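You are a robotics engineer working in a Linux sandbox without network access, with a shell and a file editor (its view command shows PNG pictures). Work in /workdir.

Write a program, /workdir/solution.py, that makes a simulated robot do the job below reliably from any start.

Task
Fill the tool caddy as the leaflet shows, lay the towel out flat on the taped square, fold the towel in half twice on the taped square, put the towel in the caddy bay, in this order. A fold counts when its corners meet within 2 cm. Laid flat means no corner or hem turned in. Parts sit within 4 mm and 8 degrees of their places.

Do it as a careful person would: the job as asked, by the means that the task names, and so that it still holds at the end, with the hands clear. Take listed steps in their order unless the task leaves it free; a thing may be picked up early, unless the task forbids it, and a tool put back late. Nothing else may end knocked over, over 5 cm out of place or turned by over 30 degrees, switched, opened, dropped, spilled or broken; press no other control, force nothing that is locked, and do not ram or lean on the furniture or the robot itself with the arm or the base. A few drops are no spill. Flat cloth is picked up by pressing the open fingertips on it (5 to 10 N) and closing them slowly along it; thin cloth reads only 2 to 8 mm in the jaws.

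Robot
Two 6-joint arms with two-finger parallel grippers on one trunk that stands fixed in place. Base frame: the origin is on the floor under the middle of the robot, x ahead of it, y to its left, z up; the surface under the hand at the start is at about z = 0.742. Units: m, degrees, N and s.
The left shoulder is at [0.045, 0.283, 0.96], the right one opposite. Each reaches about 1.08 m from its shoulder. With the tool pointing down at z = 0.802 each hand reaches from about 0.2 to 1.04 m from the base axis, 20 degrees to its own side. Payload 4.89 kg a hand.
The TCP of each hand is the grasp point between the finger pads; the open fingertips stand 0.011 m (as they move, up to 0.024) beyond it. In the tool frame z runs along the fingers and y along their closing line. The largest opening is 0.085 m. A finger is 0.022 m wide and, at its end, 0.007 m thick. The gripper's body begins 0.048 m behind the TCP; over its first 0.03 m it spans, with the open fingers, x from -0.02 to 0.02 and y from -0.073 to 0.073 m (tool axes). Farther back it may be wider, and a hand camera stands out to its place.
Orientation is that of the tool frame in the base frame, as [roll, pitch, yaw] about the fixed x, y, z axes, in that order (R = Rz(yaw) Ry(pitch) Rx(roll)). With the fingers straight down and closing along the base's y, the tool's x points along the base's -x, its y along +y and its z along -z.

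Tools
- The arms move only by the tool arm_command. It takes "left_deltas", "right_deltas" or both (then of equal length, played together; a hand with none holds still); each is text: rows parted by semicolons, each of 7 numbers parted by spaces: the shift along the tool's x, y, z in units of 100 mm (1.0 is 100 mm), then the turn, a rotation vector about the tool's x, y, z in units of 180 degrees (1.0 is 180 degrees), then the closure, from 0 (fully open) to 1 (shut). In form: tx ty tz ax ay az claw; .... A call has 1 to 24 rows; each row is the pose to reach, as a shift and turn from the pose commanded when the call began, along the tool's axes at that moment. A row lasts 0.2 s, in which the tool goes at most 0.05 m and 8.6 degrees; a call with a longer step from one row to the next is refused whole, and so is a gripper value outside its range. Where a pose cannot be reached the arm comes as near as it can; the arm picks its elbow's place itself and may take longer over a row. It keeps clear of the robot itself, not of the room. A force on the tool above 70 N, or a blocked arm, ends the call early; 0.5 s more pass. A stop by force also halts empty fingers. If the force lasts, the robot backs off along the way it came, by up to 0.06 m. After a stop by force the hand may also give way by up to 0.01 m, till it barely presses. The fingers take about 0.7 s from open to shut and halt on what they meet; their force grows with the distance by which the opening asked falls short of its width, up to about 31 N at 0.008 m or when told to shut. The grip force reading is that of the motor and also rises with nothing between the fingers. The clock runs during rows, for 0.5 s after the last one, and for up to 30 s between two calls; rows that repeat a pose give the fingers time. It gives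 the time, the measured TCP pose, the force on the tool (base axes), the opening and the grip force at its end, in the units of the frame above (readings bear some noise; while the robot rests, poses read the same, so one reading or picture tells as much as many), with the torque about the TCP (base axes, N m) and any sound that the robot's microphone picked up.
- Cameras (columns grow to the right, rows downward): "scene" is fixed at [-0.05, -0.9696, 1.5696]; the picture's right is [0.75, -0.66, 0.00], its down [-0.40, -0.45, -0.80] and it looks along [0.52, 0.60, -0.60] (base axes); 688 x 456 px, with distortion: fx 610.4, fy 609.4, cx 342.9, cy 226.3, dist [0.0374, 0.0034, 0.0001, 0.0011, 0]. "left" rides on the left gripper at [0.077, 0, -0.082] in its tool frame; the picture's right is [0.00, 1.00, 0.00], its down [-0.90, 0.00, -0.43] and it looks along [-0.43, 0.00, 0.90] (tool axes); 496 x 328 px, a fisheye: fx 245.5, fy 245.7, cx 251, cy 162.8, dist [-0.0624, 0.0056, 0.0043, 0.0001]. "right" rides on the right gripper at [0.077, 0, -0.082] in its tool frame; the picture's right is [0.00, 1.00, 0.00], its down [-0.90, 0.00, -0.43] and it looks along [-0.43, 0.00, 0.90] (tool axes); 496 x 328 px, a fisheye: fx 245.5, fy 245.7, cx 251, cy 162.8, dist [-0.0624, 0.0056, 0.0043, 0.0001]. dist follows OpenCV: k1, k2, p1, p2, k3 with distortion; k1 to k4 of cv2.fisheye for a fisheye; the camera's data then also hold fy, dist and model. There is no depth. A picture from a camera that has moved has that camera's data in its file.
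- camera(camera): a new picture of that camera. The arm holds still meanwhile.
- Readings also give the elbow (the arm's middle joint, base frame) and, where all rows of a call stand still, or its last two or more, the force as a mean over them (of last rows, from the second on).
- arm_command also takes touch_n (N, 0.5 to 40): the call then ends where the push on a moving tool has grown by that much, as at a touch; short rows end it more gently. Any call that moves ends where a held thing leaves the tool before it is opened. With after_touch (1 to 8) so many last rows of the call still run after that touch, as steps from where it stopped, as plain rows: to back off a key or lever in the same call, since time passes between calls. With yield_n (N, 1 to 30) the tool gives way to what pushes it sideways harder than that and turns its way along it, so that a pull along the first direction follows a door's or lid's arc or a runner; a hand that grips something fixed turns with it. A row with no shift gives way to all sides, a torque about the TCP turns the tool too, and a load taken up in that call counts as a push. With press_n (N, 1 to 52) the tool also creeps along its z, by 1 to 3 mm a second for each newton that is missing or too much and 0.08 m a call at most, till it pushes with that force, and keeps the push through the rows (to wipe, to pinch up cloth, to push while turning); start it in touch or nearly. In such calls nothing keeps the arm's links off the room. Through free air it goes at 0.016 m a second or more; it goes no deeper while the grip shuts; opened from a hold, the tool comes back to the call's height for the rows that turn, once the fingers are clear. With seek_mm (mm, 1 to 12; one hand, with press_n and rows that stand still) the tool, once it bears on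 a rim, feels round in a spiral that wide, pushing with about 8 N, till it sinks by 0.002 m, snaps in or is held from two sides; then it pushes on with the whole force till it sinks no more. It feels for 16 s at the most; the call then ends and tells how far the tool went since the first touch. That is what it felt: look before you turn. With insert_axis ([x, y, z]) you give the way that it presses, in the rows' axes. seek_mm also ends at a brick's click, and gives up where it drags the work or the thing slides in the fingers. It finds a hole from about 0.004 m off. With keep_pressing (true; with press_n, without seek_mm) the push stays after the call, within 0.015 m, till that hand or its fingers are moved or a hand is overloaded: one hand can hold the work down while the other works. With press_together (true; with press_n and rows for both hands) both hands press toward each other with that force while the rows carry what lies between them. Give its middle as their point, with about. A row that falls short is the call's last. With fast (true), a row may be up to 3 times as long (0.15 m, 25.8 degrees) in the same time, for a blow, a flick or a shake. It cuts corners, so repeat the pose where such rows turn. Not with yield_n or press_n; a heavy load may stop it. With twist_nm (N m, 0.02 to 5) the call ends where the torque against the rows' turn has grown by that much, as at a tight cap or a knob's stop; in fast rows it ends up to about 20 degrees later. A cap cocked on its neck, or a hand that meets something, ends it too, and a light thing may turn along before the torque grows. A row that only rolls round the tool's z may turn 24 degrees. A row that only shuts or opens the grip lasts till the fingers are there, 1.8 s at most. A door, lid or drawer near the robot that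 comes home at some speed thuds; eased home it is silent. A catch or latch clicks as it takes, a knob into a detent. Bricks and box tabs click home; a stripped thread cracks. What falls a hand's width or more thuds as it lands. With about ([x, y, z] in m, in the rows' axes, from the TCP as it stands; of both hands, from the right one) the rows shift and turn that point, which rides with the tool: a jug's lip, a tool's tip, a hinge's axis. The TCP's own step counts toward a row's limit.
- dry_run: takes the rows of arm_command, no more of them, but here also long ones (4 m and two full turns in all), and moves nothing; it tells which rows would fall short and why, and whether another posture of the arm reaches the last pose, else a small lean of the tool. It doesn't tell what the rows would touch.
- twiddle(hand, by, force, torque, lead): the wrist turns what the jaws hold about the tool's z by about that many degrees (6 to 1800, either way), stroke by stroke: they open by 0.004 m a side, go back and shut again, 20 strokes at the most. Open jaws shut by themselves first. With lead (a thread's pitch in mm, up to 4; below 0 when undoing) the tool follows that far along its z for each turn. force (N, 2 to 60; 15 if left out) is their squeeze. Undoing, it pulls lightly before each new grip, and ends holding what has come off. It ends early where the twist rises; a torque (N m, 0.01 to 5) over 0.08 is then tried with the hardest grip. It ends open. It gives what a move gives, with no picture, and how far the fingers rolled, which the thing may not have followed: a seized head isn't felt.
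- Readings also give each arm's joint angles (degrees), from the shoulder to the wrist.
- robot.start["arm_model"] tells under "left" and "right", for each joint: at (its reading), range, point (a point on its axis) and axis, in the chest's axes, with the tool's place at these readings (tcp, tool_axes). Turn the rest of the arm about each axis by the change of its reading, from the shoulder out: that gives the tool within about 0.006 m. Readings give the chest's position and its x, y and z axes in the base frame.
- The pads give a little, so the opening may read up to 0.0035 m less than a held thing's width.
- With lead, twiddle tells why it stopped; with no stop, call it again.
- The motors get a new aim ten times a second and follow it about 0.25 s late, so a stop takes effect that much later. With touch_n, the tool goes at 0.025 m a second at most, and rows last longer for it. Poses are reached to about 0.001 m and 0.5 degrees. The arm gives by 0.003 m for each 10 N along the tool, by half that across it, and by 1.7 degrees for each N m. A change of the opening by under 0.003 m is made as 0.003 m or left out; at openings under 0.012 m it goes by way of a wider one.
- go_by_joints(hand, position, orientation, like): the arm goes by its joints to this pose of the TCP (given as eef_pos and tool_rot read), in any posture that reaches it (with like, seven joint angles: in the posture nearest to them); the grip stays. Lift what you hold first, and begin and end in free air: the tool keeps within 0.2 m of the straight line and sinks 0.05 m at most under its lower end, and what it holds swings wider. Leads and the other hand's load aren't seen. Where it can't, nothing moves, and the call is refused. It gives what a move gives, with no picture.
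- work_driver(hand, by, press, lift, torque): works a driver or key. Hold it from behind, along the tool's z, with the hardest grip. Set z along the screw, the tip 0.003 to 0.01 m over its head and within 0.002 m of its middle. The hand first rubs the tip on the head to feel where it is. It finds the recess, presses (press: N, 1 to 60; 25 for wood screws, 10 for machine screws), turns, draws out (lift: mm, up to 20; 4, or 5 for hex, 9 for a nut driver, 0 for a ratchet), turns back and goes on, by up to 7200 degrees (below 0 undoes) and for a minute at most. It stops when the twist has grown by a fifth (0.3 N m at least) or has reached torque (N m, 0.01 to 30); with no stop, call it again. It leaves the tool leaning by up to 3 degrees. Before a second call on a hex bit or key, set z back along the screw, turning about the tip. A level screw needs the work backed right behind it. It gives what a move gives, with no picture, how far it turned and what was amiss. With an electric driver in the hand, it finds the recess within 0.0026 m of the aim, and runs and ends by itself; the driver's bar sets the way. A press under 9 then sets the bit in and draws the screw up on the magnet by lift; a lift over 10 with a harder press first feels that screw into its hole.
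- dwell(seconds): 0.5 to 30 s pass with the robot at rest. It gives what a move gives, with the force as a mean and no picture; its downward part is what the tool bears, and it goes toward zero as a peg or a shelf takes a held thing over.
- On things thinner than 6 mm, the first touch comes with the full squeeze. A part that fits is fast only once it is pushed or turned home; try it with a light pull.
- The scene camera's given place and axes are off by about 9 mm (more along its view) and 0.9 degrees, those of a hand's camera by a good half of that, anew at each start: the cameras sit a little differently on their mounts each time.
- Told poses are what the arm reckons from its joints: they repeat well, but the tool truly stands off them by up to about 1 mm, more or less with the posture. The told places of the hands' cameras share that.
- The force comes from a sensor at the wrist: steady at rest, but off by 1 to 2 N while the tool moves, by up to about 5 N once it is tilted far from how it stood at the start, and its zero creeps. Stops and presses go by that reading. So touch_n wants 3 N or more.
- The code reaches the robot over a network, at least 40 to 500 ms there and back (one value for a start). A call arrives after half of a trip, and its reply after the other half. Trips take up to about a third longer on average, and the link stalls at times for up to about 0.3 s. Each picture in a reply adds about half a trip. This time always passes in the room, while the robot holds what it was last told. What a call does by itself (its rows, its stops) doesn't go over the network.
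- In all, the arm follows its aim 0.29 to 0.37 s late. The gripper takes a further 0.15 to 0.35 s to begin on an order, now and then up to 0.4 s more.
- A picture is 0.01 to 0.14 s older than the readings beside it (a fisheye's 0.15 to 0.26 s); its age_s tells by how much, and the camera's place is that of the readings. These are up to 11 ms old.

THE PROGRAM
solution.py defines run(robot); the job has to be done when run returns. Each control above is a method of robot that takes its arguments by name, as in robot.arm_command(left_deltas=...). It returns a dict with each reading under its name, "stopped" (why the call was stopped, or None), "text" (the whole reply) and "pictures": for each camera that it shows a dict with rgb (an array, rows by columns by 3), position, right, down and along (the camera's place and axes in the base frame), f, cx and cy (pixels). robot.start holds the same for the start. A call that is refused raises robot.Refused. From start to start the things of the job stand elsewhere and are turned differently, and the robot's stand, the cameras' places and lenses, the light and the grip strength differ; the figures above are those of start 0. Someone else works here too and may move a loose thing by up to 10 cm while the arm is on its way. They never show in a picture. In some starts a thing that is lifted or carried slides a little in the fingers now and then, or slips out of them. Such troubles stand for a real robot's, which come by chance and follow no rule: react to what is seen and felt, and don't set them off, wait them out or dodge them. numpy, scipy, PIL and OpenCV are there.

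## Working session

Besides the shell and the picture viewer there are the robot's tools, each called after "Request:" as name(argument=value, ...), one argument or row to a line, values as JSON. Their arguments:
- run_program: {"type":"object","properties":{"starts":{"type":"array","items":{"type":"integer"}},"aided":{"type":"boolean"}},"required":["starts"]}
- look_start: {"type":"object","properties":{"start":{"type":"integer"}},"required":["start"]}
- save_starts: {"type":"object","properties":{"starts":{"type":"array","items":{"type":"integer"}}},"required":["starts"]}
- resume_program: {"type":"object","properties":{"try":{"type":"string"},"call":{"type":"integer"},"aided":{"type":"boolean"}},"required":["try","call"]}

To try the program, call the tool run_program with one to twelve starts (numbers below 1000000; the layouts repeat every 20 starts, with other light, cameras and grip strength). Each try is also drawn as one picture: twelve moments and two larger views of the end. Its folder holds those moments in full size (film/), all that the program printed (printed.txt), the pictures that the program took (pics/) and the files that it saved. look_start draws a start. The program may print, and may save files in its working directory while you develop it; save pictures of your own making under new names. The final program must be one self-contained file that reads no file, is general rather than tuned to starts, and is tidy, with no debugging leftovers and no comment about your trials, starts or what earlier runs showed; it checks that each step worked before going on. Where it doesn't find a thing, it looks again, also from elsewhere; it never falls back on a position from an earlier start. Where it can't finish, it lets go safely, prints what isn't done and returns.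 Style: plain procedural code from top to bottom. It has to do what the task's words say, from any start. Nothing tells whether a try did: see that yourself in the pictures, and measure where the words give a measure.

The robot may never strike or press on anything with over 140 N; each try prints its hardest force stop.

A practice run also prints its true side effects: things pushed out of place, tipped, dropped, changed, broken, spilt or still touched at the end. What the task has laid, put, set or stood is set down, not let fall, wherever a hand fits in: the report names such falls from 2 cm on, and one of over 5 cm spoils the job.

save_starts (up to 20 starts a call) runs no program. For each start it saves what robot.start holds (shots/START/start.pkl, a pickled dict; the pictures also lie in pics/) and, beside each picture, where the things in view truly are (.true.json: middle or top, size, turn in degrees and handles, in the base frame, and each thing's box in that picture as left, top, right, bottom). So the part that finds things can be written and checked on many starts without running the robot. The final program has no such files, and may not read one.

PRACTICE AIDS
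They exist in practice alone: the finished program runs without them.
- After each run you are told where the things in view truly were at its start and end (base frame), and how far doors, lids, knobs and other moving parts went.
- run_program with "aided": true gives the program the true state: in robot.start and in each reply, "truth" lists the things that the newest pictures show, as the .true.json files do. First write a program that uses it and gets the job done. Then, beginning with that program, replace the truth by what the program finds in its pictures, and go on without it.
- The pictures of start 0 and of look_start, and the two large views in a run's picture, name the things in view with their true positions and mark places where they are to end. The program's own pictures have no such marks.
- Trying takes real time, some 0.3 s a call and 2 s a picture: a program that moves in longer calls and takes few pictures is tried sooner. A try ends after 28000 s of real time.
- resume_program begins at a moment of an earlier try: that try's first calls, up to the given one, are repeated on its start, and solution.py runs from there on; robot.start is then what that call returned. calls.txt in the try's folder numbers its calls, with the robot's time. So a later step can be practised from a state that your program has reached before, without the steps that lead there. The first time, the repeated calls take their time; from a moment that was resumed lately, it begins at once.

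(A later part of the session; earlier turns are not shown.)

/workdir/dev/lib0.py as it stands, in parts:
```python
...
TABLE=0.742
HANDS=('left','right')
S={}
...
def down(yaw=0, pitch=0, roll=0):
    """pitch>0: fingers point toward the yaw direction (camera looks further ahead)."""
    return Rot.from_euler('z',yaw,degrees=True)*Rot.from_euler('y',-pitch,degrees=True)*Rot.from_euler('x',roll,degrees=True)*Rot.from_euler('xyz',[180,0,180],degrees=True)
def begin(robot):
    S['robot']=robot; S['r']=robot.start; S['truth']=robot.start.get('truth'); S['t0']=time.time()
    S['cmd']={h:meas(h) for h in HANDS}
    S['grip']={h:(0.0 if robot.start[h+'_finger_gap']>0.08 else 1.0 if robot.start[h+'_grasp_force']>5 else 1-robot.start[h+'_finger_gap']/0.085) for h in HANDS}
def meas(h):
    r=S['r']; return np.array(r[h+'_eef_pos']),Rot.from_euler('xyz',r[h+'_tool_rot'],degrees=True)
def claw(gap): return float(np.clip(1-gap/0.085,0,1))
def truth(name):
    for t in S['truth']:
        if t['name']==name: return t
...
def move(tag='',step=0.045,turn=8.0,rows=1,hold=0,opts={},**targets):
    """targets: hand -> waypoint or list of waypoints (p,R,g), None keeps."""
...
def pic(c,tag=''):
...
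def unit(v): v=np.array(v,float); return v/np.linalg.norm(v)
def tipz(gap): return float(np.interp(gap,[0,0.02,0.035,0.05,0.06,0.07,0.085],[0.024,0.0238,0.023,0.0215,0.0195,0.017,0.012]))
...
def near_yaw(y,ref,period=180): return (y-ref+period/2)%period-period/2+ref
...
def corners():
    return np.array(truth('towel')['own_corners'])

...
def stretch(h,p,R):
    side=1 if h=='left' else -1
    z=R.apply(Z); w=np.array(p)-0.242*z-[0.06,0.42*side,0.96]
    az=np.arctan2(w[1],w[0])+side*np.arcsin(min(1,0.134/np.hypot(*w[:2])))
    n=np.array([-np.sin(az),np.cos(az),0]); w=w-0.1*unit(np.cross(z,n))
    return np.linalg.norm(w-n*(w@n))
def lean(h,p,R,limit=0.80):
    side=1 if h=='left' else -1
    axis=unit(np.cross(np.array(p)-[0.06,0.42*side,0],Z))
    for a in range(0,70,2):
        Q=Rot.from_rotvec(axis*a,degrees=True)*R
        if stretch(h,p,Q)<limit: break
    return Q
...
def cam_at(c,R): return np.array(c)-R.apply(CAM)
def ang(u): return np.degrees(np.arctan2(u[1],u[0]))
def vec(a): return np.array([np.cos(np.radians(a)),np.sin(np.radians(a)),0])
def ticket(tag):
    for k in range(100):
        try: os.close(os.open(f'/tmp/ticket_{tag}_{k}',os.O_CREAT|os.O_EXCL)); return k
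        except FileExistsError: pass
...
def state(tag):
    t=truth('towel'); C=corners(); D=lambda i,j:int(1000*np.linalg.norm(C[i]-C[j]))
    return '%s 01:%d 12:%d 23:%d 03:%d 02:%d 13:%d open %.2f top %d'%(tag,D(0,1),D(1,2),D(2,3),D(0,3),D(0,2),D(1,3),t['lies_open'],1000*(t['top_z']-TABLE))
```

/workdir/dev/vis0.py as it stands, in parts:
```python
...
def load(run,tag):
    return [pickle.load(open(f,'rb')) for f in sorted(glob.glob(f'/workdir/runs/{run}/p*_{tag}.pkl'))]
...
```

View /workdir/v/a.jpg

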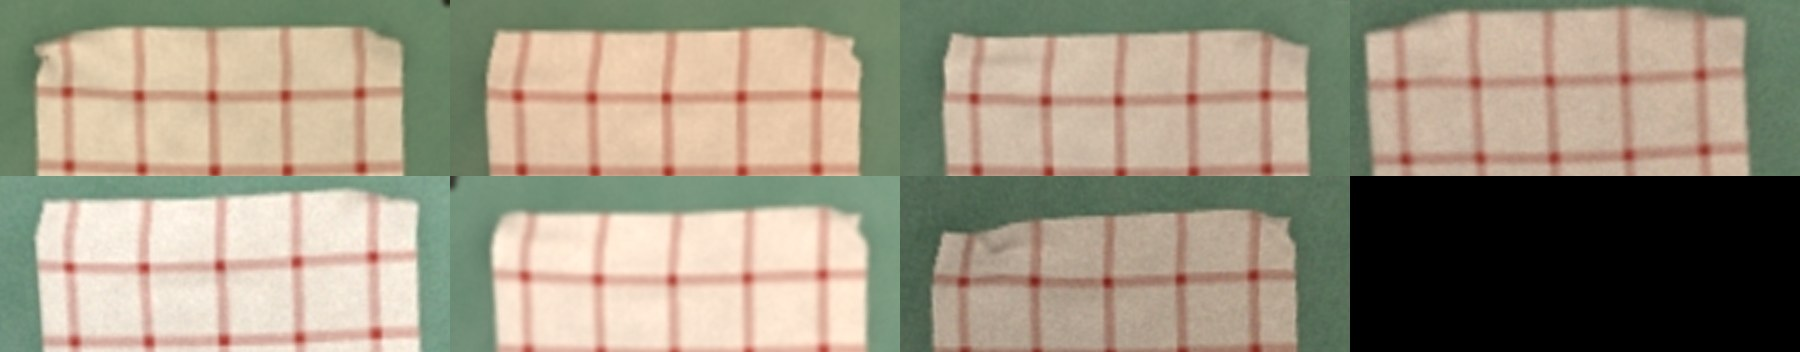

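```bash
cd /workdir; ls; cat dev/lib0.py; cat solution.py; ls runs | tail -40
```

```text
dev
pics
runs
shots
solution.py
start0
v
import numpy as np, time, pickle, os, sys
from scipy.spatial.transform import Rotation as Rot, Slerp
TABLE=0.742
HANDS=('left','right')
S={}
import builtins, json
def log(*a):
    with open('log.txt','a') as f: builtins.print(*a,file=f)
def which(robot):
    d=json.load(open('/workdir/dev/starts.json'))
    return int(min(d,key=lambda k:np.linalg.norm(np.array(d[k])-robot.start['left_eef_pos'])))
def down(yaw=0, pitch=0, roll=0):
    """pitch>0: fingers point toward the yaw direction (camera looks further ahead)."""
    return Rot.from_euler('z',yaw,degrees=True)*Rot.from_euler('y',-pitch,degrees=True)*Rot.from_euler('x',roll,degrees=True)*Rot.from_euler('xyz',[180,0,180],degrees=True)
def begin(robot):
    S['robot']=robot; S['r']=robot.start; S['truth']=robot.start.get('truth'); S['t0']=time.time()
    S['cmd']={h:meas(h) for h in HANDS}
    S['grip']={h:(0.0 if robot.start[h+'_finger_gap']>0.08 else 1.0 if robot.start[h+'_grasp_force']>5 else 1-robot.start[h+'_finger_gap']/0.085) for h in HANDS}
def meas(h):
    r=S['r']; return np.array(r[h+'_eef_pos']),Rot.from_euler('xyz',r[h+'_tool_rot'],degrees=True)
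def claw(gap): return float(np.clip(1-gap/0.085,0,1))
def truth(name):
    for t in S['truth']:
        if t['name']==name: return t
def send(paths,tag='',**kw):
    """paths: hand -> list of (p,R,g), one per row."""
    n=max(len(v) for v in paths.values())
    for a in range(0,n,24):
        args={}
        for h,path in paths.items():
            path=path+[path[-1]]*(n-len(path))
            p0,R0=S['cmd'][h]; rows=[]
            for p,R,g in path[a:a+24]:
                rows.append(' '.join('%.5f'%v for v in [*(R0.inv().apply(p-p0)*10),*((R0.inv()*R).as_rotvec(degrees=True)/180),g]))
            args[h+'_deltas']=';'.join(rows)
            S['cmd'][h]=(np.array(p),R); S['grip'][h]=g
        r=S['r']=S['robot'].arm_command(**args,**kw)
        if r.get('truth'): S['truth']=r['truth']
        for h in paths:
            if r['stopped'] or 'press_n' in kw or 'out of reach' in r['text'] or np.linalg.norm(meas(h)[0]-S['cmd'][h][0])>0.008: S['cmd'][h]=meas(h)
        extra=[l for l in r['text'].split('\n') if not l.startswith(('clock','left_','right_','chest','left joints','right joints'))]
        log('%6.1f %5.0f %-8s'%(r['clock'],time.time()-S['t0'],tag),' | '.join('%s %s F%s gap %.4f g%.0f'%(h[0],r[h+'_eef_pos'],r[h+'_ft_force'],r[h+'_finger_gap'],r[h+'_grasp_force']) for h in paths),(r['stopped'] or '')[:60],[e[:150] for e in extra if e!=r['stopped']] or '')
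        if r['stopped'] or 'out of reach' in r['text']: break
    return r
def move(tag='',step=0.045,turn=8.0,rows=1,hold=0,opts={},**targets):
    """targets: hand -> waypoint or list of waypoints (p,R,g), None keeps."""
    W={h:(t if isinstance(t,list) else [t]) for h,t in targets.items()}
    cur={h:(*S['cmd'][h],S['grip'][h]) for h in W}; paths={h:[] for h in W}
    for k in range(max(len(w) for w in W.values())):
        nxt={}
        for h in W:
            w=tuple(W[h][min(k,len(W[h])-1)])+(None,)*3
            nxt[h]=(cur[h][0] if w[0] is None else np.array(w[0],float),cur[h][1] if w[1] is None else w[1],cur[h][2] if w[2] is None else w[2])
        n=max(rows,*[int(np.ceil(max(np.linalg.norm(nxt[h][0]-cur[h][0])/step,np.degrees((cur[h][1].inv()*nxt[h][1]).magnitude())/turn))) for h in W])
        for h in W:
            w=(cur[h][1].inv()*nxt[h][1]).as_rotvec()
            for i in range(1,n+1):
                f=i/n; paths[h].append((cur[h][0]+f*(nxt[h][0]-cur[h][0]),cur[h][1]*Rot.from_rotvec(w*f),cur[h][2]+f*(nxt[h][2]-cur[h][2])))
        cur=nxt
    for h in W: paths[h]+=[paths[h][-1]]*hold
    return send(paths,tag,**opts)
def pic(c,tag=''):
    r=S['robot'].camera(camera=c)
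    if r.get('truth'):
        S['truth']=r['truth']; t=truth('towel')
        log('   pic',c,tag,t and (t['own_corners'],t['lies_open'],t['top_z']))
    p=r['pictures'][c]
    S['n']=S.get('n',0)+1
    pickle.dump(dict(pic=p,truth=r.get('truth'),r={k:v for k,v in S['r'].items() if k not in('pictures','truth')},tag=tag,cam=c),open('p%03d_%s_%s.pkl'%(S['n'],c,tag),'wb'))
    return p
Z=np.array([0,0,1.0])
def unit(v): v=np.array(v,float); return v/np.linalg.norm(v)
def tipz(gap): return float(np.interp(gap,[0,0.02,0.035,0.05,0.06,0.07,0.085],[0.024,0.0238,0.023,0.0215,0.0195,0.017,0.012]))
def yaw_of(h): 
    x=S['cmd'][h][1].apply([-1,0,0]); return np.degrees(np.arctan2(x[1],x[0]))
def near_yaw(y,ref,period=180): return (y-ref+period/2)%period-period/2+ref
def pinch(T,op=0.06,F=7,rows=3,z0=TABLE):
    """T: hand -> (xy centre, R)"""
    G={h:np.array([c[0],c[1],z0+tipz(op)+0.008]) for h,(c,R) in T.items()}
    move('over',**{h:[(G[h]+0.07*Z,T[h][1],claw(op)),(G[h]+0.02*Z,),(G[h],)] for h in T})
    move('press',**{h:(None,) for h in T},rows=4,opts=dict(press_n=F))
    r=move('pinch',**{h:(None,None,1.0) for h in T},rows=rows,opts=dict(press_n=F))
    return r
def corners():
    return np.array(truth('towel')['own_corners'])

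X=np.array([1.0,0,0]); Y=np.array([0,1.0,0])
def stretch(h,p,R):
    side=1 if h=='left' else -1
    z=R.apply(Z); w=np.array(p)-0.242*z-[0.06,0.42*side,0.96]
    az=np.arctan2(w[1],w[0])+side*np.arcsin(min(1,0.134/np.hypot(*w[:2])))
    n=np.array([-np.sin(az),np.cos(az),0]); w=w-0.1*unit(np.cross(z,n))
    return np.linalg.norm(w-n*(w@n))
def lean(h,p,R,limit=0.80):
    side=1 if h=='left' else -1
    axis=unit(np.cross(np.array(p)-[0.06,0.42*side,0],Z))
    for a in range(0,70,2):
        Q=Rot.from_rotvec(axis*a,degrees=True)*R
        if stretch(h,p,Q)<limit: break
    return Q
CAM=np.array([0.077,0,-0.082])
def cam_at(c,R): return np.array(c)-R.apply(CAM)
def ang(u): return np.degrees(np.arctan2(u[1],u[0]))
def vec(a): return np.array([np.cos(np.radians(a)),np.sin(np.radians(a)),0])
def ticket(tag):
    for k in range(100):
        try: os.close(os.open(f'/tmp/ticket_{tag}_{k}',os.O_CREAT|os.O_EXCL)); return k
        except FileExistsError: pass
def pinch2(T,bite=0.04,op=0.06,F=7,stay=True,z0=TABLE,n=8):
    """T: hand -> (edge point, inward unit u, yaw). inner finger lands `bite` inside the edge."""
    G={h:(np.array(c)+u*(bite-op/2))*[1,1,0]+Z*(z0+tipz(op)+0.006) for h,(c,u,y) in T.items()}
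    move('over',**{h:[(G[h]+0.06*Z,down(T[h][2]),claw(op)),(G[h]+0.02*Z,),(G[h],)] for h in T})
    move('press',**{h:(None,) for h in T},rows=4,opts=dict(press_n=F))
    if stay: r=move('pinch',**{h:(S['cmd'][h][0]+T[h][1]*op/2,None,1.0) for h in T},rows=n,hold=3,opts=dict(press_n=F))
    else: r=move('pinch',**{h:(None,None,1.0) for h in T},rows=2,opts=dict(press_n=F))
    return r
def state(tag):
    t=truth('towel'); C=corners(); D=lambda i,j:int(1000*np.linalg.norm(C[i]-C[j]))
    return '%s 01:%d 12:%d 23:%d 03:%d 02:%d 13:%d open %.2f top %d'%(tag,D(0,1),D(1,2),D(2,3),D(0,3),D(0,2),D(1,3),t['lies_open'],1000*(t['top_z']-TABLE))
import sys; sys.path.insert(0,'/workdir/dev')
from lib0 import *
#   bite  op   stay relz  fold1: mode tilt relz   fold2: bite xfrac tilt relz
PAR=[(0.045,0.06,0,0.015, 'yaw',0,0.015, 0.04,0.5,0,0.015),
     (0.045,0.06,1,0.025, 'yaw',0,0.025, 0.04,0.5,0,0.025),
     (0.035,0.055,0,0.005,'yaw',0,0.005, 0.03,0.5,0,0.015),
     (0.035,0.055,1,0.015,'yaw',0,0.015, 0.03,0.5,30,0.015),
     (0.035,0.055,1,0.025,'yaw',30,0.02, 0.03,0.35,30,0.02),
     (0.028,0.05,1,0.005,'yaw',0,0.01, 0.025,0.5,0,0.015),
     (0.028,0.05,0,0.015,'yaw',30,0.015, 0.025,0.35,0,0.015),
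     (0.035,0.055,1,0.02,'fix',0,0.015, 0.03,0.25,0,0.015),
     (0.035,0.055,1,0.01,'x',0,0.015, 0.03,0.5,45,0.015),
     (0.028,0.05,1,0.02,'x',30,0.015, 0.02,0.5,30,0.015)]
def run(robot):
    begin(robot); P=PAR[ticket('a')]; print(P)
    bite,op,stay,relz,mode,tilt,relz1,bite2,xf,tilt2,relz2=P
    sq=np.array(truth('taped square')['top']); c=np.array(truth('towel')['centre']); C=corners()
    def overview(tag,c=sq,hh=0.45):
        tg=dict(left=[(S['cmd']['left'][0]+0.06*Z,),(cam_at(c+[0,0,hh],down(0,-12)),down(0,-12),0)])
        b=S['cmd']['right'][0]
        if b[2]<0.9: tg['right']=[(b+0.06*Z,lean('right',b+0.06*Z,S['cmd']['right'][1])),(np.array([sq[0]-0.15,sq[1]-0.4,1.0]),down(45))]
        move('up',**tg); pic('left',tag); print(state(tag))
    u2=vec(ang(c-C[2])+12); u3=vec(ang(c-C[3])+10)
    y2=near_yaw(ang(u2)-90,0); y3=near_yaw(ang(u3)-90,40)
    move('go',right=(C[3]*[1,1,0]+Z*0.90,down(y3)),left=(C[2]*[1,1,0]+Z*0.90,down(y2)))
    r=pinch2({'left':(C[2],u2,y2),'right':(C[3],u3,y3)},bite,op,stay=stay)
    a=S['cmd']['left'][0]; b=S['cmd']['right'][0]
    y2e=y2+near_yaw(-135-ang(u2),0,360); y3e=y3+near_yaw(135-ang(u3),0,360)
    m=np.array([sq[0]-0.15,sq[1]-0.01,TABLE+0.38])
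    def both(m,w): return dict(left=(m+Y*w/2,down(y2e)),right=(m-Y*w/2,lean('right',m-Y*w/2,down(y3e),0.808)))
    def path(ms,w): return {h:[both(m,w)[h] for m in ms] for h in HANDS}
    B=both(m,0.23)
    r=move('lift',left=[(a+0.08*Z,),B['left']],right=[(b+0.08*Z,lean('right',b+0.08*Z,down(y3))),B['right']],step=0.04,hold=1)
    g=(r['left_finger_gap'],r['right_finger_gap'])
    r=move('stretch',**both(m,0.31),step=0.005,opts=dict(touch_n=3.5))
    w=np.linalg.norm(meas('left')[0]-meas('right')[0])
    print('gaps',g,'w %.3f'%w)
    if min(g)<0.001: return
    w-=0.012
    xe=sq[0]+0.14
    move('lay',**path([m-X*0.04,m+X*0.02-Z*0.06,np.array([xe-0.03,m[1],TABLE+0.07]),np.array([xe,m[1],TABLE+0.025+relz])],w),step=0.03)
    move('open',left=(None,None,claw(0.06)),right=(None,None,claw(0.06)))
    overview('flat')
    C=corners(); ex=unit((C[2]-C[1]+C[3]-C[0])*[1,1,0]); ey=np.cross(Z,ex); a0=ang(ex)
    if mode=='x': T={'left':(C[2]-ey*0.018,-ex,a0-90),'right':(C[3]+ey*0.018,-ex,a0+90)}; b1=bite-0.005
    else: T={'left':(C[2],vec(a0-135),a0-45),'right':(C[3],vec(a0+135),a0+45)}; b1=bite
    move('go',**{h:(T[h][0]*[1,1,0]+Z*0.86,down(T[h][2])) for h in T})
    r=pinch2(T,b1,op,stay=stay)
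    G={h:S['cmd'][h][0] for h in T}; W={}
    for h,s,i,j in (('left',1,2,1),('right',-1,3,0)):
        ins=(C[i]-T[h][0]-T[h][1]*b1); ix=ins@ex; iy=ins@ey
        end=C[j]+ex*ix-ey*iy; end[2]=TABLE+0.027+relz1
        W[h]=[]
        for f in np.linspace(0,1,9)[1:]:
            q=(1-np.cos(np.pi*f))/2*0.5+f*0.5
            p=G[h]+(end-G[h])*q+Z*0.10*np.sin(np.pi*f)-ey*s*0.004*np.sin(np.pi*f)
            R=down(T[h][2]-(s*90*q if mode=='yaw' else 0))
            R=Rot.from_rotvec(-ey*tilt*q,degrees=True)*R
            W[h].append((p,lean(h,p,R,0.81)))
    r=move('fold',**W,step=0.025); g=(r['left_finger_gap'],r['right_finger_gap'])
    pic('left','held1'); print(state('held1'),g)
    move('open',left=(None,None,claw(0.06)),right=(None,None,claw(0.06)))
    overview('fold1',sq-X*0.06,0.35)
    C=corners(); A=(C[0]+C[3])/2; B=(C[1]+C[2])/2; ey=unit((B-A)*[1,1,0]); ex=np.cross(ey,Z); a0=ang(ex)
    e=A+ex*0.17*xf
    move('go',left=(e*[1,1,0]+Z*0.86,down(a0)))
    r=pinch2({'left':(e,ey,a0)},bite2,op,stay=stay,z0=TABLE+0.006)
    G=S['cmd']['left'][0]; end=B+ex*0.17*xf-ey*bite2; end[2]=TABLE+0.03+relz2; W=[]
    for f in np.linspace(0,1,9)[1:]:
        q=(1-np.cos(np.pi*f))/2*0.5+f*0.5
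        W.append((G+(end-G)*q+Z*0.085*np.sin(np.pi*f),Rot.from_rotvec(-ex*tilt2*q,degrees=True)*down(a0)))
    r=move('fold',left=W,step=0.025)
    pic('left','held2'); print(state('held2'),r['left_finger_gap'])
    move('open',left=(None,None,claw(0.06)))
    overview('fold2',sq-X*0.06+Y*0.06,0.3)
003_start0
003_start1
003_start4
003_start6
004_start0
004_start1
004_start10
004_start11
004_start2
004_start3
004_start4
004_start5
004_start6
004_start7
004_start8
004_start9
005_start0
005_start1
005_start10
005_start15
005_start2
005_start5
006_start0
006_start1
006_start10
006_start15
006_start2
006_start3
006_start5
006_start6
007_start1
007_start101
007_start121
007_start141
007_start161
007_start181
007_start21
007_start41
007_start61
007_start81
```

```bash
cd /workdir; cat runs/007_start41/log.txt | cut -c1-400
```

```text
   3.0     4 go       r [0.6775, 0.2059, 0.8997] F[-0.1, -0.3, 0.0] gap 0.0852 g0 | l [0.5015, 0.405, 0.9] F[-0.5, 0.2, 0.2] gap 0.0852 g0  
   4.6     8 over     l [0.5037, 0.3983, 0.7682] F[0.0, 0.0, 0.3] gap 0.0552 g0 | r [0.671, 0.2063, 0.7692] F[-0.1, 0.1, -0.1] gap 0.0552 g0  
   6.2    14 press    l [0.5045, 0.3978, 0.7627] F[-1.4, -1.4, 7.9] gap 0.0559 g2 | r [0.6713, 0.2068, 0.7632] F[-0.7, -0.6, 8.3] gap 0.0557 g2  
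   9.3    31 pinch    l [0.5152, 0.3732, 0.7676] F[0.4, 0.9, 4.4] gap 0.0017 g44 | r [0.644, 0.209, 0.7678] F[1.4, -0.1, 6.8] gap 0.0019 g44  
  12.5    50 lift     l [0.5025, 0.4152, 1.1193] F[0.3, 0.6, -0.4] gap 0.0017 g44 | r [0.4991, 0.1864, 1.118] F[0.0, 0.3, -0.6] gap 0.0019 g44  
  14.6    62 stretch  l [0.5028, 0.4356, 1.1191] F[-0.5, -3.2, -0.3] gap 0.0017 g44 | r [0.4992, 0.1654, 1.1172] F[-0.3, 2.4, -0.1] gap 0.0019 g44 stopped in row 7 (left hand): the force on the tool changed  
  19.4    94 lay      l [0.7887, 0.4305, 0.7901] F[-0.4, -0.3, 0.2] gap 0.0017 g44 | r [0.7893, 0.17, 0.7919] F[0.1, -0.1, 0.1] gap 0.0019 g44  
  21.2   105 open     l [0.7887, 0.4304, 0.7903] F[-0.3, -0.2, 0.1] gap 0.0607 g0 | r [0.7894, 0.1701, 0.7914] F[-0.6, -0.1, -0.3] gap 0.0595 g0  
  25.4   111 up       l [0.708, 0.3107, 1.0943] F[-0.4, -0.3, -0.2] gap 0.0852 g0 | r [0.5008, -0.0896, 1.0018] F[-0.6, 0.0, -0.2] gap 0.0595 g0  
   pic left flat ([[0.471, 0.157, 0.744], [0.473, 0.447, 0.743], [0.823, 0.449, 0.744], [0.818, 0.164, 0.743]], 0.98, 0.752)
  29.4   119 go       l [0.8108, 0.4363, 0.8821] F[-0.6, 0.0, -0.7] gap 0.0852 g0 | r [0.7826, 0.1355, 0.8755] F[-0.2, 0.1, -0.1] gap 0.0595 g0  ['right hand out of reach, approached as far as the arm can: row 9 (row 9: joint 3 at its end (1 is at the shoulder); short by 0.005 m and 0.0 degrees)']
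  31.1   121 over     l [0.8132, 0.4395, 0.8554] F[0.0, -0.1, -0.2] gap 0.0703 g0 | r [0.7834, 0.1367, 0.8719] F[-0.3, 0.3, 0.2] gap 0.0569 g0  ['right hand out of reach, approached as far as the arm can: row 1 (row 1: joint 3 at its end (1 is at the shoulder); short by 0.029 m and 0.0 degrees)']
  33.1   125 press    l [0.8133, 0.4394, 0.8459] F[-0.2, -0.1, 0.2] gap 0.0552 g0 | r [0.7837, 0.1371, 0.8547] F[-0.4, 0.1, 0.0] gap 0.0569 g0  
  36.2   129 pinch    l [0.7943, 0.4201, 0.8367] F[-0.1, -0.5, -0.2] gap 0.0000 g36 | r [0.7638, 0.156, 0.846] F[0.0, -0.4, 0.0] gap 0.0000 g35  
  41.5   139 fold     l [0.4977, 0.4226, 0.7903] F[0.8, 0.5, 0.2] gap 0.0000 g35 | r [0.4955, 0.1815, 0.7879] F[0.1, -1.2, 0.8] gap 0.0000 g36  
   pic left held1 ([[0.471, 0.157, 0.744], [0.473, 0.447, 0.743], [0.823, 0.449, 0.744], [0.818, 0.164, 0.743]], 0.98, 0.752)
  43.7   146 open     l [0.4982, 0.4216, 0.7903] F[1.2, 0.5, 0.3] gap 0.0600 g0 | r [0.495, 0.1812, 0.7879] F[0.1, -1.4, 0.2] gap 0.0600 g0  
  48.5   153 up       l [0.6486, 0.3093, 0.9962] F[-1.1, -0.6, -0.6] gap 0.0835 g0 | r [0.4998, -0.0918, 0.9988] F[-0.2, 0.0, 0.0] gap 0.0600 g0  
   pic left fold1 ([[0.471, 0.157, 0.744], [0.473, 0.447, 0.743], [0.823, 0.449, 0.744], [0.818, 0.164, 0.743]], 0.98, 0.752)
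  50.6   158 go       l [0.7041, 0.1591, 0.8608] F[0.0, 0.1, 0.1] gap 0.0835 g0  
  52.0   160 over     l [0.7039, 0.1622, 0.7754] F[-0.4, -0.2, 0.4] gap 0.0547 g0  
  53.7   163 press    l [0.7042, 0.1619, 0.7641] F[-0.5, 0.1, 0.2] gap 0.0547 g0  
  56.7   179 pinch    l [0.705, 0.1889, 0.7674] F[-0.6, -1.7, 6.0] gap 0.0019 g44  
  60.7   202 fold     l [0.7061, 0.418, 0.7888] F[0.9, 0.2, -0.3] gap 0.0019 g44  
   pic left held2 ([[0.58, 0.24, 0.743], [0.475, 0.443, 0.743], [0.825, 0.446, 0.744], [0.731, 0.348, 0.745]], 0.53, 0.785)
  63.0   215 open     l [0.7057, 0.4179, 0.7883] F[0.8, -0.1, -0.4] gap 0.0605 g0  
  65.3   218 up       l [0.6478, 0.3709, 0.9426] F[-0.1, -0.2, -1.0] gap 0.0847 g0  
   pic left fold2 ([[0.579, 0.241, 0.743], [0.475, 0.443, 0.743], [0.825, 0.446, 0.744], [0.731, 0.347, 0.745]], 0.53, 0.777)
```

```bash
cd /workdir; python3 - <<'E'
import json
for s in range(20):
    import glob
    t=None
    for f in glob.glob(f'shots/{s}/pics/*.true.json'):
        d=json.load(open(f))
        if s==1 and 'scene' in f: print(json.dumps(d)[:3500])
E
cat dev/vis0.py
```

```text
{"time_s": 0.0, "things": [{"name": "tool caddy", "centre": [0.624, -0.077, 0.756], "size": [0.25, 0.31, 0.028], "yaw": -93.0, "tilt": 0, "foot_top_z": [0.742, 0.77], "box": [321, 191, 483, 265]}, {"name": "agate mortar", "centre": [0.478, -0.285, 0.761], "size": [0.058, 0.058, 0.03], "yaw": -90.0, "tilt": 0, "foot_top_z": [0.746, 0.776], "box": [486, 204, 510, 223]}, {"name": "brass sieve", "centre": [0.551, -0.286, 0.76], "size": [0.05, 0.05, 0.028], "yaw": -90.0, "tilt": 0, "foot_top_z": [0.746, 0.774], "box": [463, 199, 482, 215]}, {"name": "agate pestle", "centre": [0.609, -0.286, 0.783], "size": [0.02, 0.02, 0.074], "yaw": -90.0, "tilt": 0, "foot_top_z": [0.746, 0.82], "box":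 [450, 179, 458, 201]}, {"name": "powder brush", "centre": [0.66, -0.286, 0.797], "size": [0.014, 0.013, 0.102], "yaw": -90.0, "tilt": 0, "foot_top_z": [0.746, 0.848], "box": [435, 165, 442, 195]}, {"name": "micro spatula", "centre": [0.711, -0.286, 0.802], "size": [0.008, 0.008, 0.112], "yaw": -90.0, "tilt": 0, "foot_top_z": [0.746, 0.858], "box": [420, 158, 424, 191]}, {"name": "towel", "centre": [0.535, 0.241, 0.759], "corners": [[0.443, 0.179, 0.743], [0.678, 0.206, 0.743], [0.641, 0.334, 0.745], [0.501, 0.405, 0.743]], "top_z": 0.799, "own_corners": [[0.491, 0.153, 0.743], [0.51, 0.292, 0.751], [0.501, 0.405, 0.743], [0.678, 0.206, 0.743]], "lies_open": 0.36, "box": [266, 256, 395, 329]}, {"name": "taped square", "top": [0.65, 0.31, 0.742], "size": [0.458, 0.458], "yaw": -90.0}, {"name": "caddy bay", "top": [0.588, -0.075, 0.746], "size": [0.242, 0.228], "yaw": -93.0}, {"name": "white drying tray", "centre": [0.591, -0.286, 0.754], "size": [0.085, 0.3, 0.024], "yaw": -90.0, "tilt": 0, "foot_top_z": [0.742, 0.766], "box": [405, 189, 516, 229]}, {"name": "grinding kit leaflet", "centre": [0.919, -0.189, 0.875], "size": [0.42, 0.193, 0.265], "yaw": -88.0, "tilt": 0, "foot_top_z": [0.742, 1.007], "box": [265, 83, 411, 220]}]}
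import numpy as np, cv2, pickle, glob
TABLE=0.742
def load(run,tag):
    return [pickle.load(open(f,'rb')) for f in sorted(glob.glob(f'/workdir/runs/{run}/p*_{tag}.pkl'))]
def project(p,P):
    Q=(np.asarray(P,float)-p['position'])@np.array([p['right'],p['down'],p['along']]).T
    k=p['dist']
    if p['model']=='fisheye':
        r=np.hypot(Q[...,0],Q[...,1])+1e-12; t=np.arctan2(r,Q[...,2]); s=t*(1+k[0]*t**2+k[1]*t**4+k[2]*t**6+k[3]*t**8)/r
        return np.stack([p['cx']+p['f']*s*Q[...,0],p['cy']+p['fy']*s*Q[...,1]],-1)
    x=Q[...,0]/Q[...,2]; y=Q[...,1]/Q[...,2]; r2=x*x+y*y; s=1+k[0]*r2+k[1]*r2**2+k[4]*r2**3
    return np.stack([p['cx']+p['f']*(x*s+2*k[2]*x*y+k[3]*(r2+2*x*x)),p['cy']+p['fy']*(y*s+k[2]*(r2+2*y*y)+2*k[3]*x*y)],-1)
def top(p,c,half,res=0.001,z=TABLE,yaw=0,half2=None):
    """rows: -x (far is up), cols: -y"""
    a=np.arange(half,-half,-res); b=a if half2 is None else np.arange(half2,-half2,-res); A,B=np.meshgrid(a,b,indexing='ij')
    cs,sn=np.cos(np.radians(yaw)),np.sin(np.radians(yaw))
    uv=project(p,np.stack([c[0]+A*cs-B*sn,c[1]+A*sn+B*cs,np.full_like(A,z)],-1)).astype(np.float32)
    return cv2.remap(p['rgb'],uv[...,0],uv[...,1],cv2.INTER_CUBIC)[:,:,::-1].copy()
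def T(d,name):
    for t in d['truth']:
        if t['name']==name: return t
```

```bash
cd /workdir; cat >> dev/lib0.py <<'E'
def tilt_reach(h,p,R,limit=0.805):
    """lean about the closing line until the tip point p (fingertips) is within reach -> (tcp,R)"""
    for a in range(0,50,2):
        Q=min([R*Rot.from_euler('y',s*a,degrees=True) for s in (1,-1)],key=lambda Q:stretch(h,p-0.022*Q.apply(Z),Q))
        if stretch(h,p-0.022*Q.apply(Z),Q)<limit: break
    return Q
def tip(p,R,g=None,gap=0.0):
    z=R.apply(Z); return (np.array(p)-tipz(gap)*z+Z*0.011*abs(R.apply(X)[2]),R,g)
def pinch3(T,bite=0.035,op=0.055,F=7,z0=TABLE,n=8,stay=0.5):
    G={h:(np.array(c)+u*(bite-op/2))*[1,1,0]+Z*(z0+0.006) for h,(c,u,y) in T.items()}
    R={h:tilt_reach(h,G[h]+0.05*Z,down(T[h][2])) for h in T}
    move('go',**{h:tip(G[h]+0.09*Z,tilt_reach(h,G[h]+0.09*Z,down(T[h][2])),claw(op),op) for h in T})
    move('over',**{h:[tip(G[h]+0.05*Z,R[h],claw(op),op),tip(G[h]+0.02*Z,R[h],None,op),tip(G[h],R[h],None,op)] for h in T})
    move('press',**{h:(None,) for h in T},rows=4,opts=dict(press_n=F))
    if stay: return move('pinch',**{h:(S['cmd'][h][0]+T[h][1]*op*stay,None,1.0) for h in T},rows=n,hold=3,opts=dict(press_n=F))
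    return move('pinch',**{h:(None,None,1.0) for h in T},rows=2,opts=dict(press_n=F))
def tipnow(h):
    p,R=S['cmd'][h]; return p+0.024*R.apply(Z)
E
cat > solution.py <<'E'
import sys; sys.path.insert(0,'/workdir/dev')
from lib0 import *
#   fold1: mode tilt relz   fold2: bite xfrac tilt relz   carry: mode bite
PAR=[('yaw',0,0.015, 0.035,0.5,0,0.015,'spine',0.035),
     ('yaw',0,0.025, 0.035,0.35,0,0.025,'open',0.035),
     ('yaw',0,0.005,0.035,0.25,0,0.015,'mid',0.03),
     ('yaw',30,0.015, 0.035,0.5,30,0.015,'corner',0.04),
     ('yaw',30,0.02, 0.035,0.35,30,0.02,'near',0.035),
     ('yaw',45,0.01, 0.03,0.35,45,0.01,'far',0.035),
     ('fix',0,0.015, 0.03,0.25,0,0.015,'spine',0.045),
     ('fix',30,0.015, 0.045,0.35,0,0.025,'open',0.045),
     ('x',0,0.015, 0.03,0.5,45,0.015,'mid',0.04),
     ('x',30,0.015, 0.025,0.35,30,0.015,'open',0.025),
     ('x',45,0.01, 0.03,0.2,30,0.015,'spine',0.025),
     ('x',0,0.025, 0.03,0.35,0,0.005,'near',0.045)]
def run(robot):
    begin(robot); P=PAR[ticket('b')]; print(P)
    mode,tilt,relz1,bite2,xf,tilt2,relz2,cmode,bite3=P
    bite=0.035; op=0.055; relz=0.02
    sq=np.array(truth('taped square')['top']); c=np.array(truth('towel')['centre']); C=corners(); bay=truth('caddy bay')
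    def overview(tag,c=sq,hh=0.45):
        tg=dict(left=[(S['cmd']['left'][0]+0.06*Z,),(cam_at(c+[0,0,hh],down(0,-12)),down(0,-12),0)])
        b=S['cmd']['right'][0]
        if b[2]<0.9: tg['right']=[(b+0.06*Z,lean('right',b+0.06*Z,S['cmd']['right'][1])),(np.array([sq[0]-0.25,sq[1]-0.6,1.05]),down(20))]
        move('up',**tg); pic('left',tag); print(state(tag))
    u2=vec(ang(c-C[2])+12); u3=vec(ang(c-C[3])+10)
    y2=near_yaw(ang(u2)-90,0); y3=near_yaw(ang(u3)-90,40)
    r=pinch3({'left':(C[2],u2,y2),'right':(C[3],u3,y3)},bite,op)
    a=S['cmd']['left'][0]; b=S['cmd']['right'][0]
    y2e=y2+near_yaw(-135-ang(u2),0,360); y3e=y3+near_yaw(135-ang(u3),0,360)
    m=np.array([sq[0]-0.15,sq[1]-0.01,TABLE+0.38])
    def both(m,w): return dict(left=(m+Y*w/2,down(y2e)),right=(m-Y*w/2,lean('right',m-Y*w/2,down(y3e),0.808)))
    def path(ms,w): return {h:[both(m,w)[h] for m in ms] for h in HANDS}
    B=both(m,0.23)
    r=move('lift',left=[(a+0.08*Z,),B['left']],right=[(b+0.08*Z,lean('right',b+0.08*Z,down(y3))),B['right']],step=0.04,hold=1)
    g=(r['left_finger_gap'],r['right_finger_gap'])
    r=move('stretch',**both(m,0.31),step=0.005,opts=dict(touch_n=3.5))
    w=np.linalg.norm(meas('left')[0]-meas('right')[0])
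    if min(g)<0.001: print('miss',g); return
    w-=0.012
    xe=sq[0]+0.13
    move('lay',**path([m-X*0.04,m+X*0.02-Z*0.06,np.array([xe-0.03,m[1],TABLE+0.07]),np.array([xe,m[1],TABLE+0.025+relz])],w),step=0.03)
    move('open',left=(None,None,claw(0.06)),right=(None,None,claw(0.06)))
    overview('flat')
    C=corners(); ex=unit((C[2]-C[1]+C[3]-C[0])*[1,1,0]); ey=np.cross(Z,ex); a0=ang(ex)
    if mode=='x': T={'left':(C[2]-ey*0.018,-ex,a0-90),'right':(C[3]+ey*0.018,-ex,a0+90)}; b1=bite-0.005
    else: T={'left':(C[2],vec(a0-135),a0-45),'right':(C[3],vec(a0+135),a0+45)}; b1=bite
    r=pinch3(T,b1,op)
    G={h:tipnow(h) for h in T}; W={}
    for h,s,i,j in (('left',1,2,1),('right',-1,3,0)):
        ins=(C[i]-T[h][0]-T[h][1]*b1); ix=ins@ex; iy=ins@ey
        end=C[j]+ex*ix-ey*iy; end[2]=TABLE+0.003+relz1
        W[h]=[]
        for f in np.linspace(0,1,9)[1:]:
            q=(1-np.cos(np.pi*f))/2*0.5+f*0.5
            p=G[h]+(end-G[h])*q+Z*0.10*np.sin(np.pi*f)-ey*s*0.004*np.sin(np.pi*f)
            R=down(T[h][2]-(s*90*q if mode=='yaw' else 0))
            R=Rot.from_rotvec(-ey*tilt*q,degrees=True)*R
            R=lean(h,p-0.024*R.apply(Z),R,0.805)
            W[h].append((p-0.024*R.apply(Z),R))
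    r=move('fold',**W,step=0.025); g=(r['left_finger_gap'],r['right_finger_gap'])
    pic('left','held1'); print(state('held1'),g)
    op1=0.06 if tilt==0 else 0.03
    move('open',left=(None,None,claw(op1)),right=(None,None,claw(op1)))
    overview('fold1',sq-X*0.06,0.35)
    C=corners(); A=(C[1]+C[2])/2; B=(C[0]+C[3])/2; ey=unit((A-B)*[1,1,0]); ex=np.cross(ey,Z); a0=ang(ex)
    e=A+ex*0.17*xf
    r=pinch3({'left':(e,-ey,a0)},bite2,op,z0=TABLE+0.006)
    G=tipnow('left'); end=B+ex*0.17*xf+ey*bite2; end[2]=TABLE+0.006+relz2; W=[]
    for f in np.linspace(0,1,9)[1:]:
        q=(1-np.cos(np.pi*f))/2*0.5+f*0.5
        R=Rot.from_rotvec(ex*tilt2*q,degrees=True)*down(a0)
        W.append((G+(end-G)*q+Z*0.085*np.sin(np.pi*f)-0.024*R.apply(Z),R))
    r=move('fold',left=W,step=0.025)
    pic('left','held2'); print(state('held2'),r['left_finger_gap'])
    move('open',left=(None,None,claw(0.06 if tilt2==0 else 0.03)))
    overview('fold2',sq-X*0.06-Y*0.06,0.3)
    K=corners().mean(0); LX,LY=0.172,0.14; mid=K+ex*LX/2+ey*LY/2
    e,u,yaw={'spine':(K+ex*LX*.5+ey*LY,-ey,a0),'open':(K+ex*LX*.4,ey,a0),'mid':(mid+ey*bite3,-ey,a0),'corner':(K,vec(a0+45),a0-45),
             'near':(K+ey*LY*.4,ex,a0-90),'far':(K+ex*LX+ey*LY*.5,-ex,a0-90)}[cmode]
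    r=pinch3({'left':(e,u,yaw)},bite3,2*bite3 if cmode=='mid' else op,z0=TABLE+0.012,stay=0 if cmode=='mid' else 0.5)
    G=tipnow('left'); off=(G-mid)*[1,1,0]; end=np.array(bay['top'])+off+Z*0.02; R=S['cmd']['left'][1]
    H=0.2
    r=move('lift',left=tip(G-off*0.6+Z*H,R),step=0.03); pic('scene','lift'); print(state('lift'),r['left_finger_gap'])
    L=np.linalg.norm(off)*2+0.03
    move('carry',left=[tip(end-off*1.6+Z*(H-0.02),R),tip(end-off*1.6+Z*(L-0.03),R),tip(end-off*0.5+Z*L*0.4,R),tip(end,R)],step=0.03)
    move('open',left=(None,None,claw(0.05)))
    overview('bay',np.array(bay['top']),0.33)
E
rm -f /tmp/ticket_b_*
```

```text
(no output)
```

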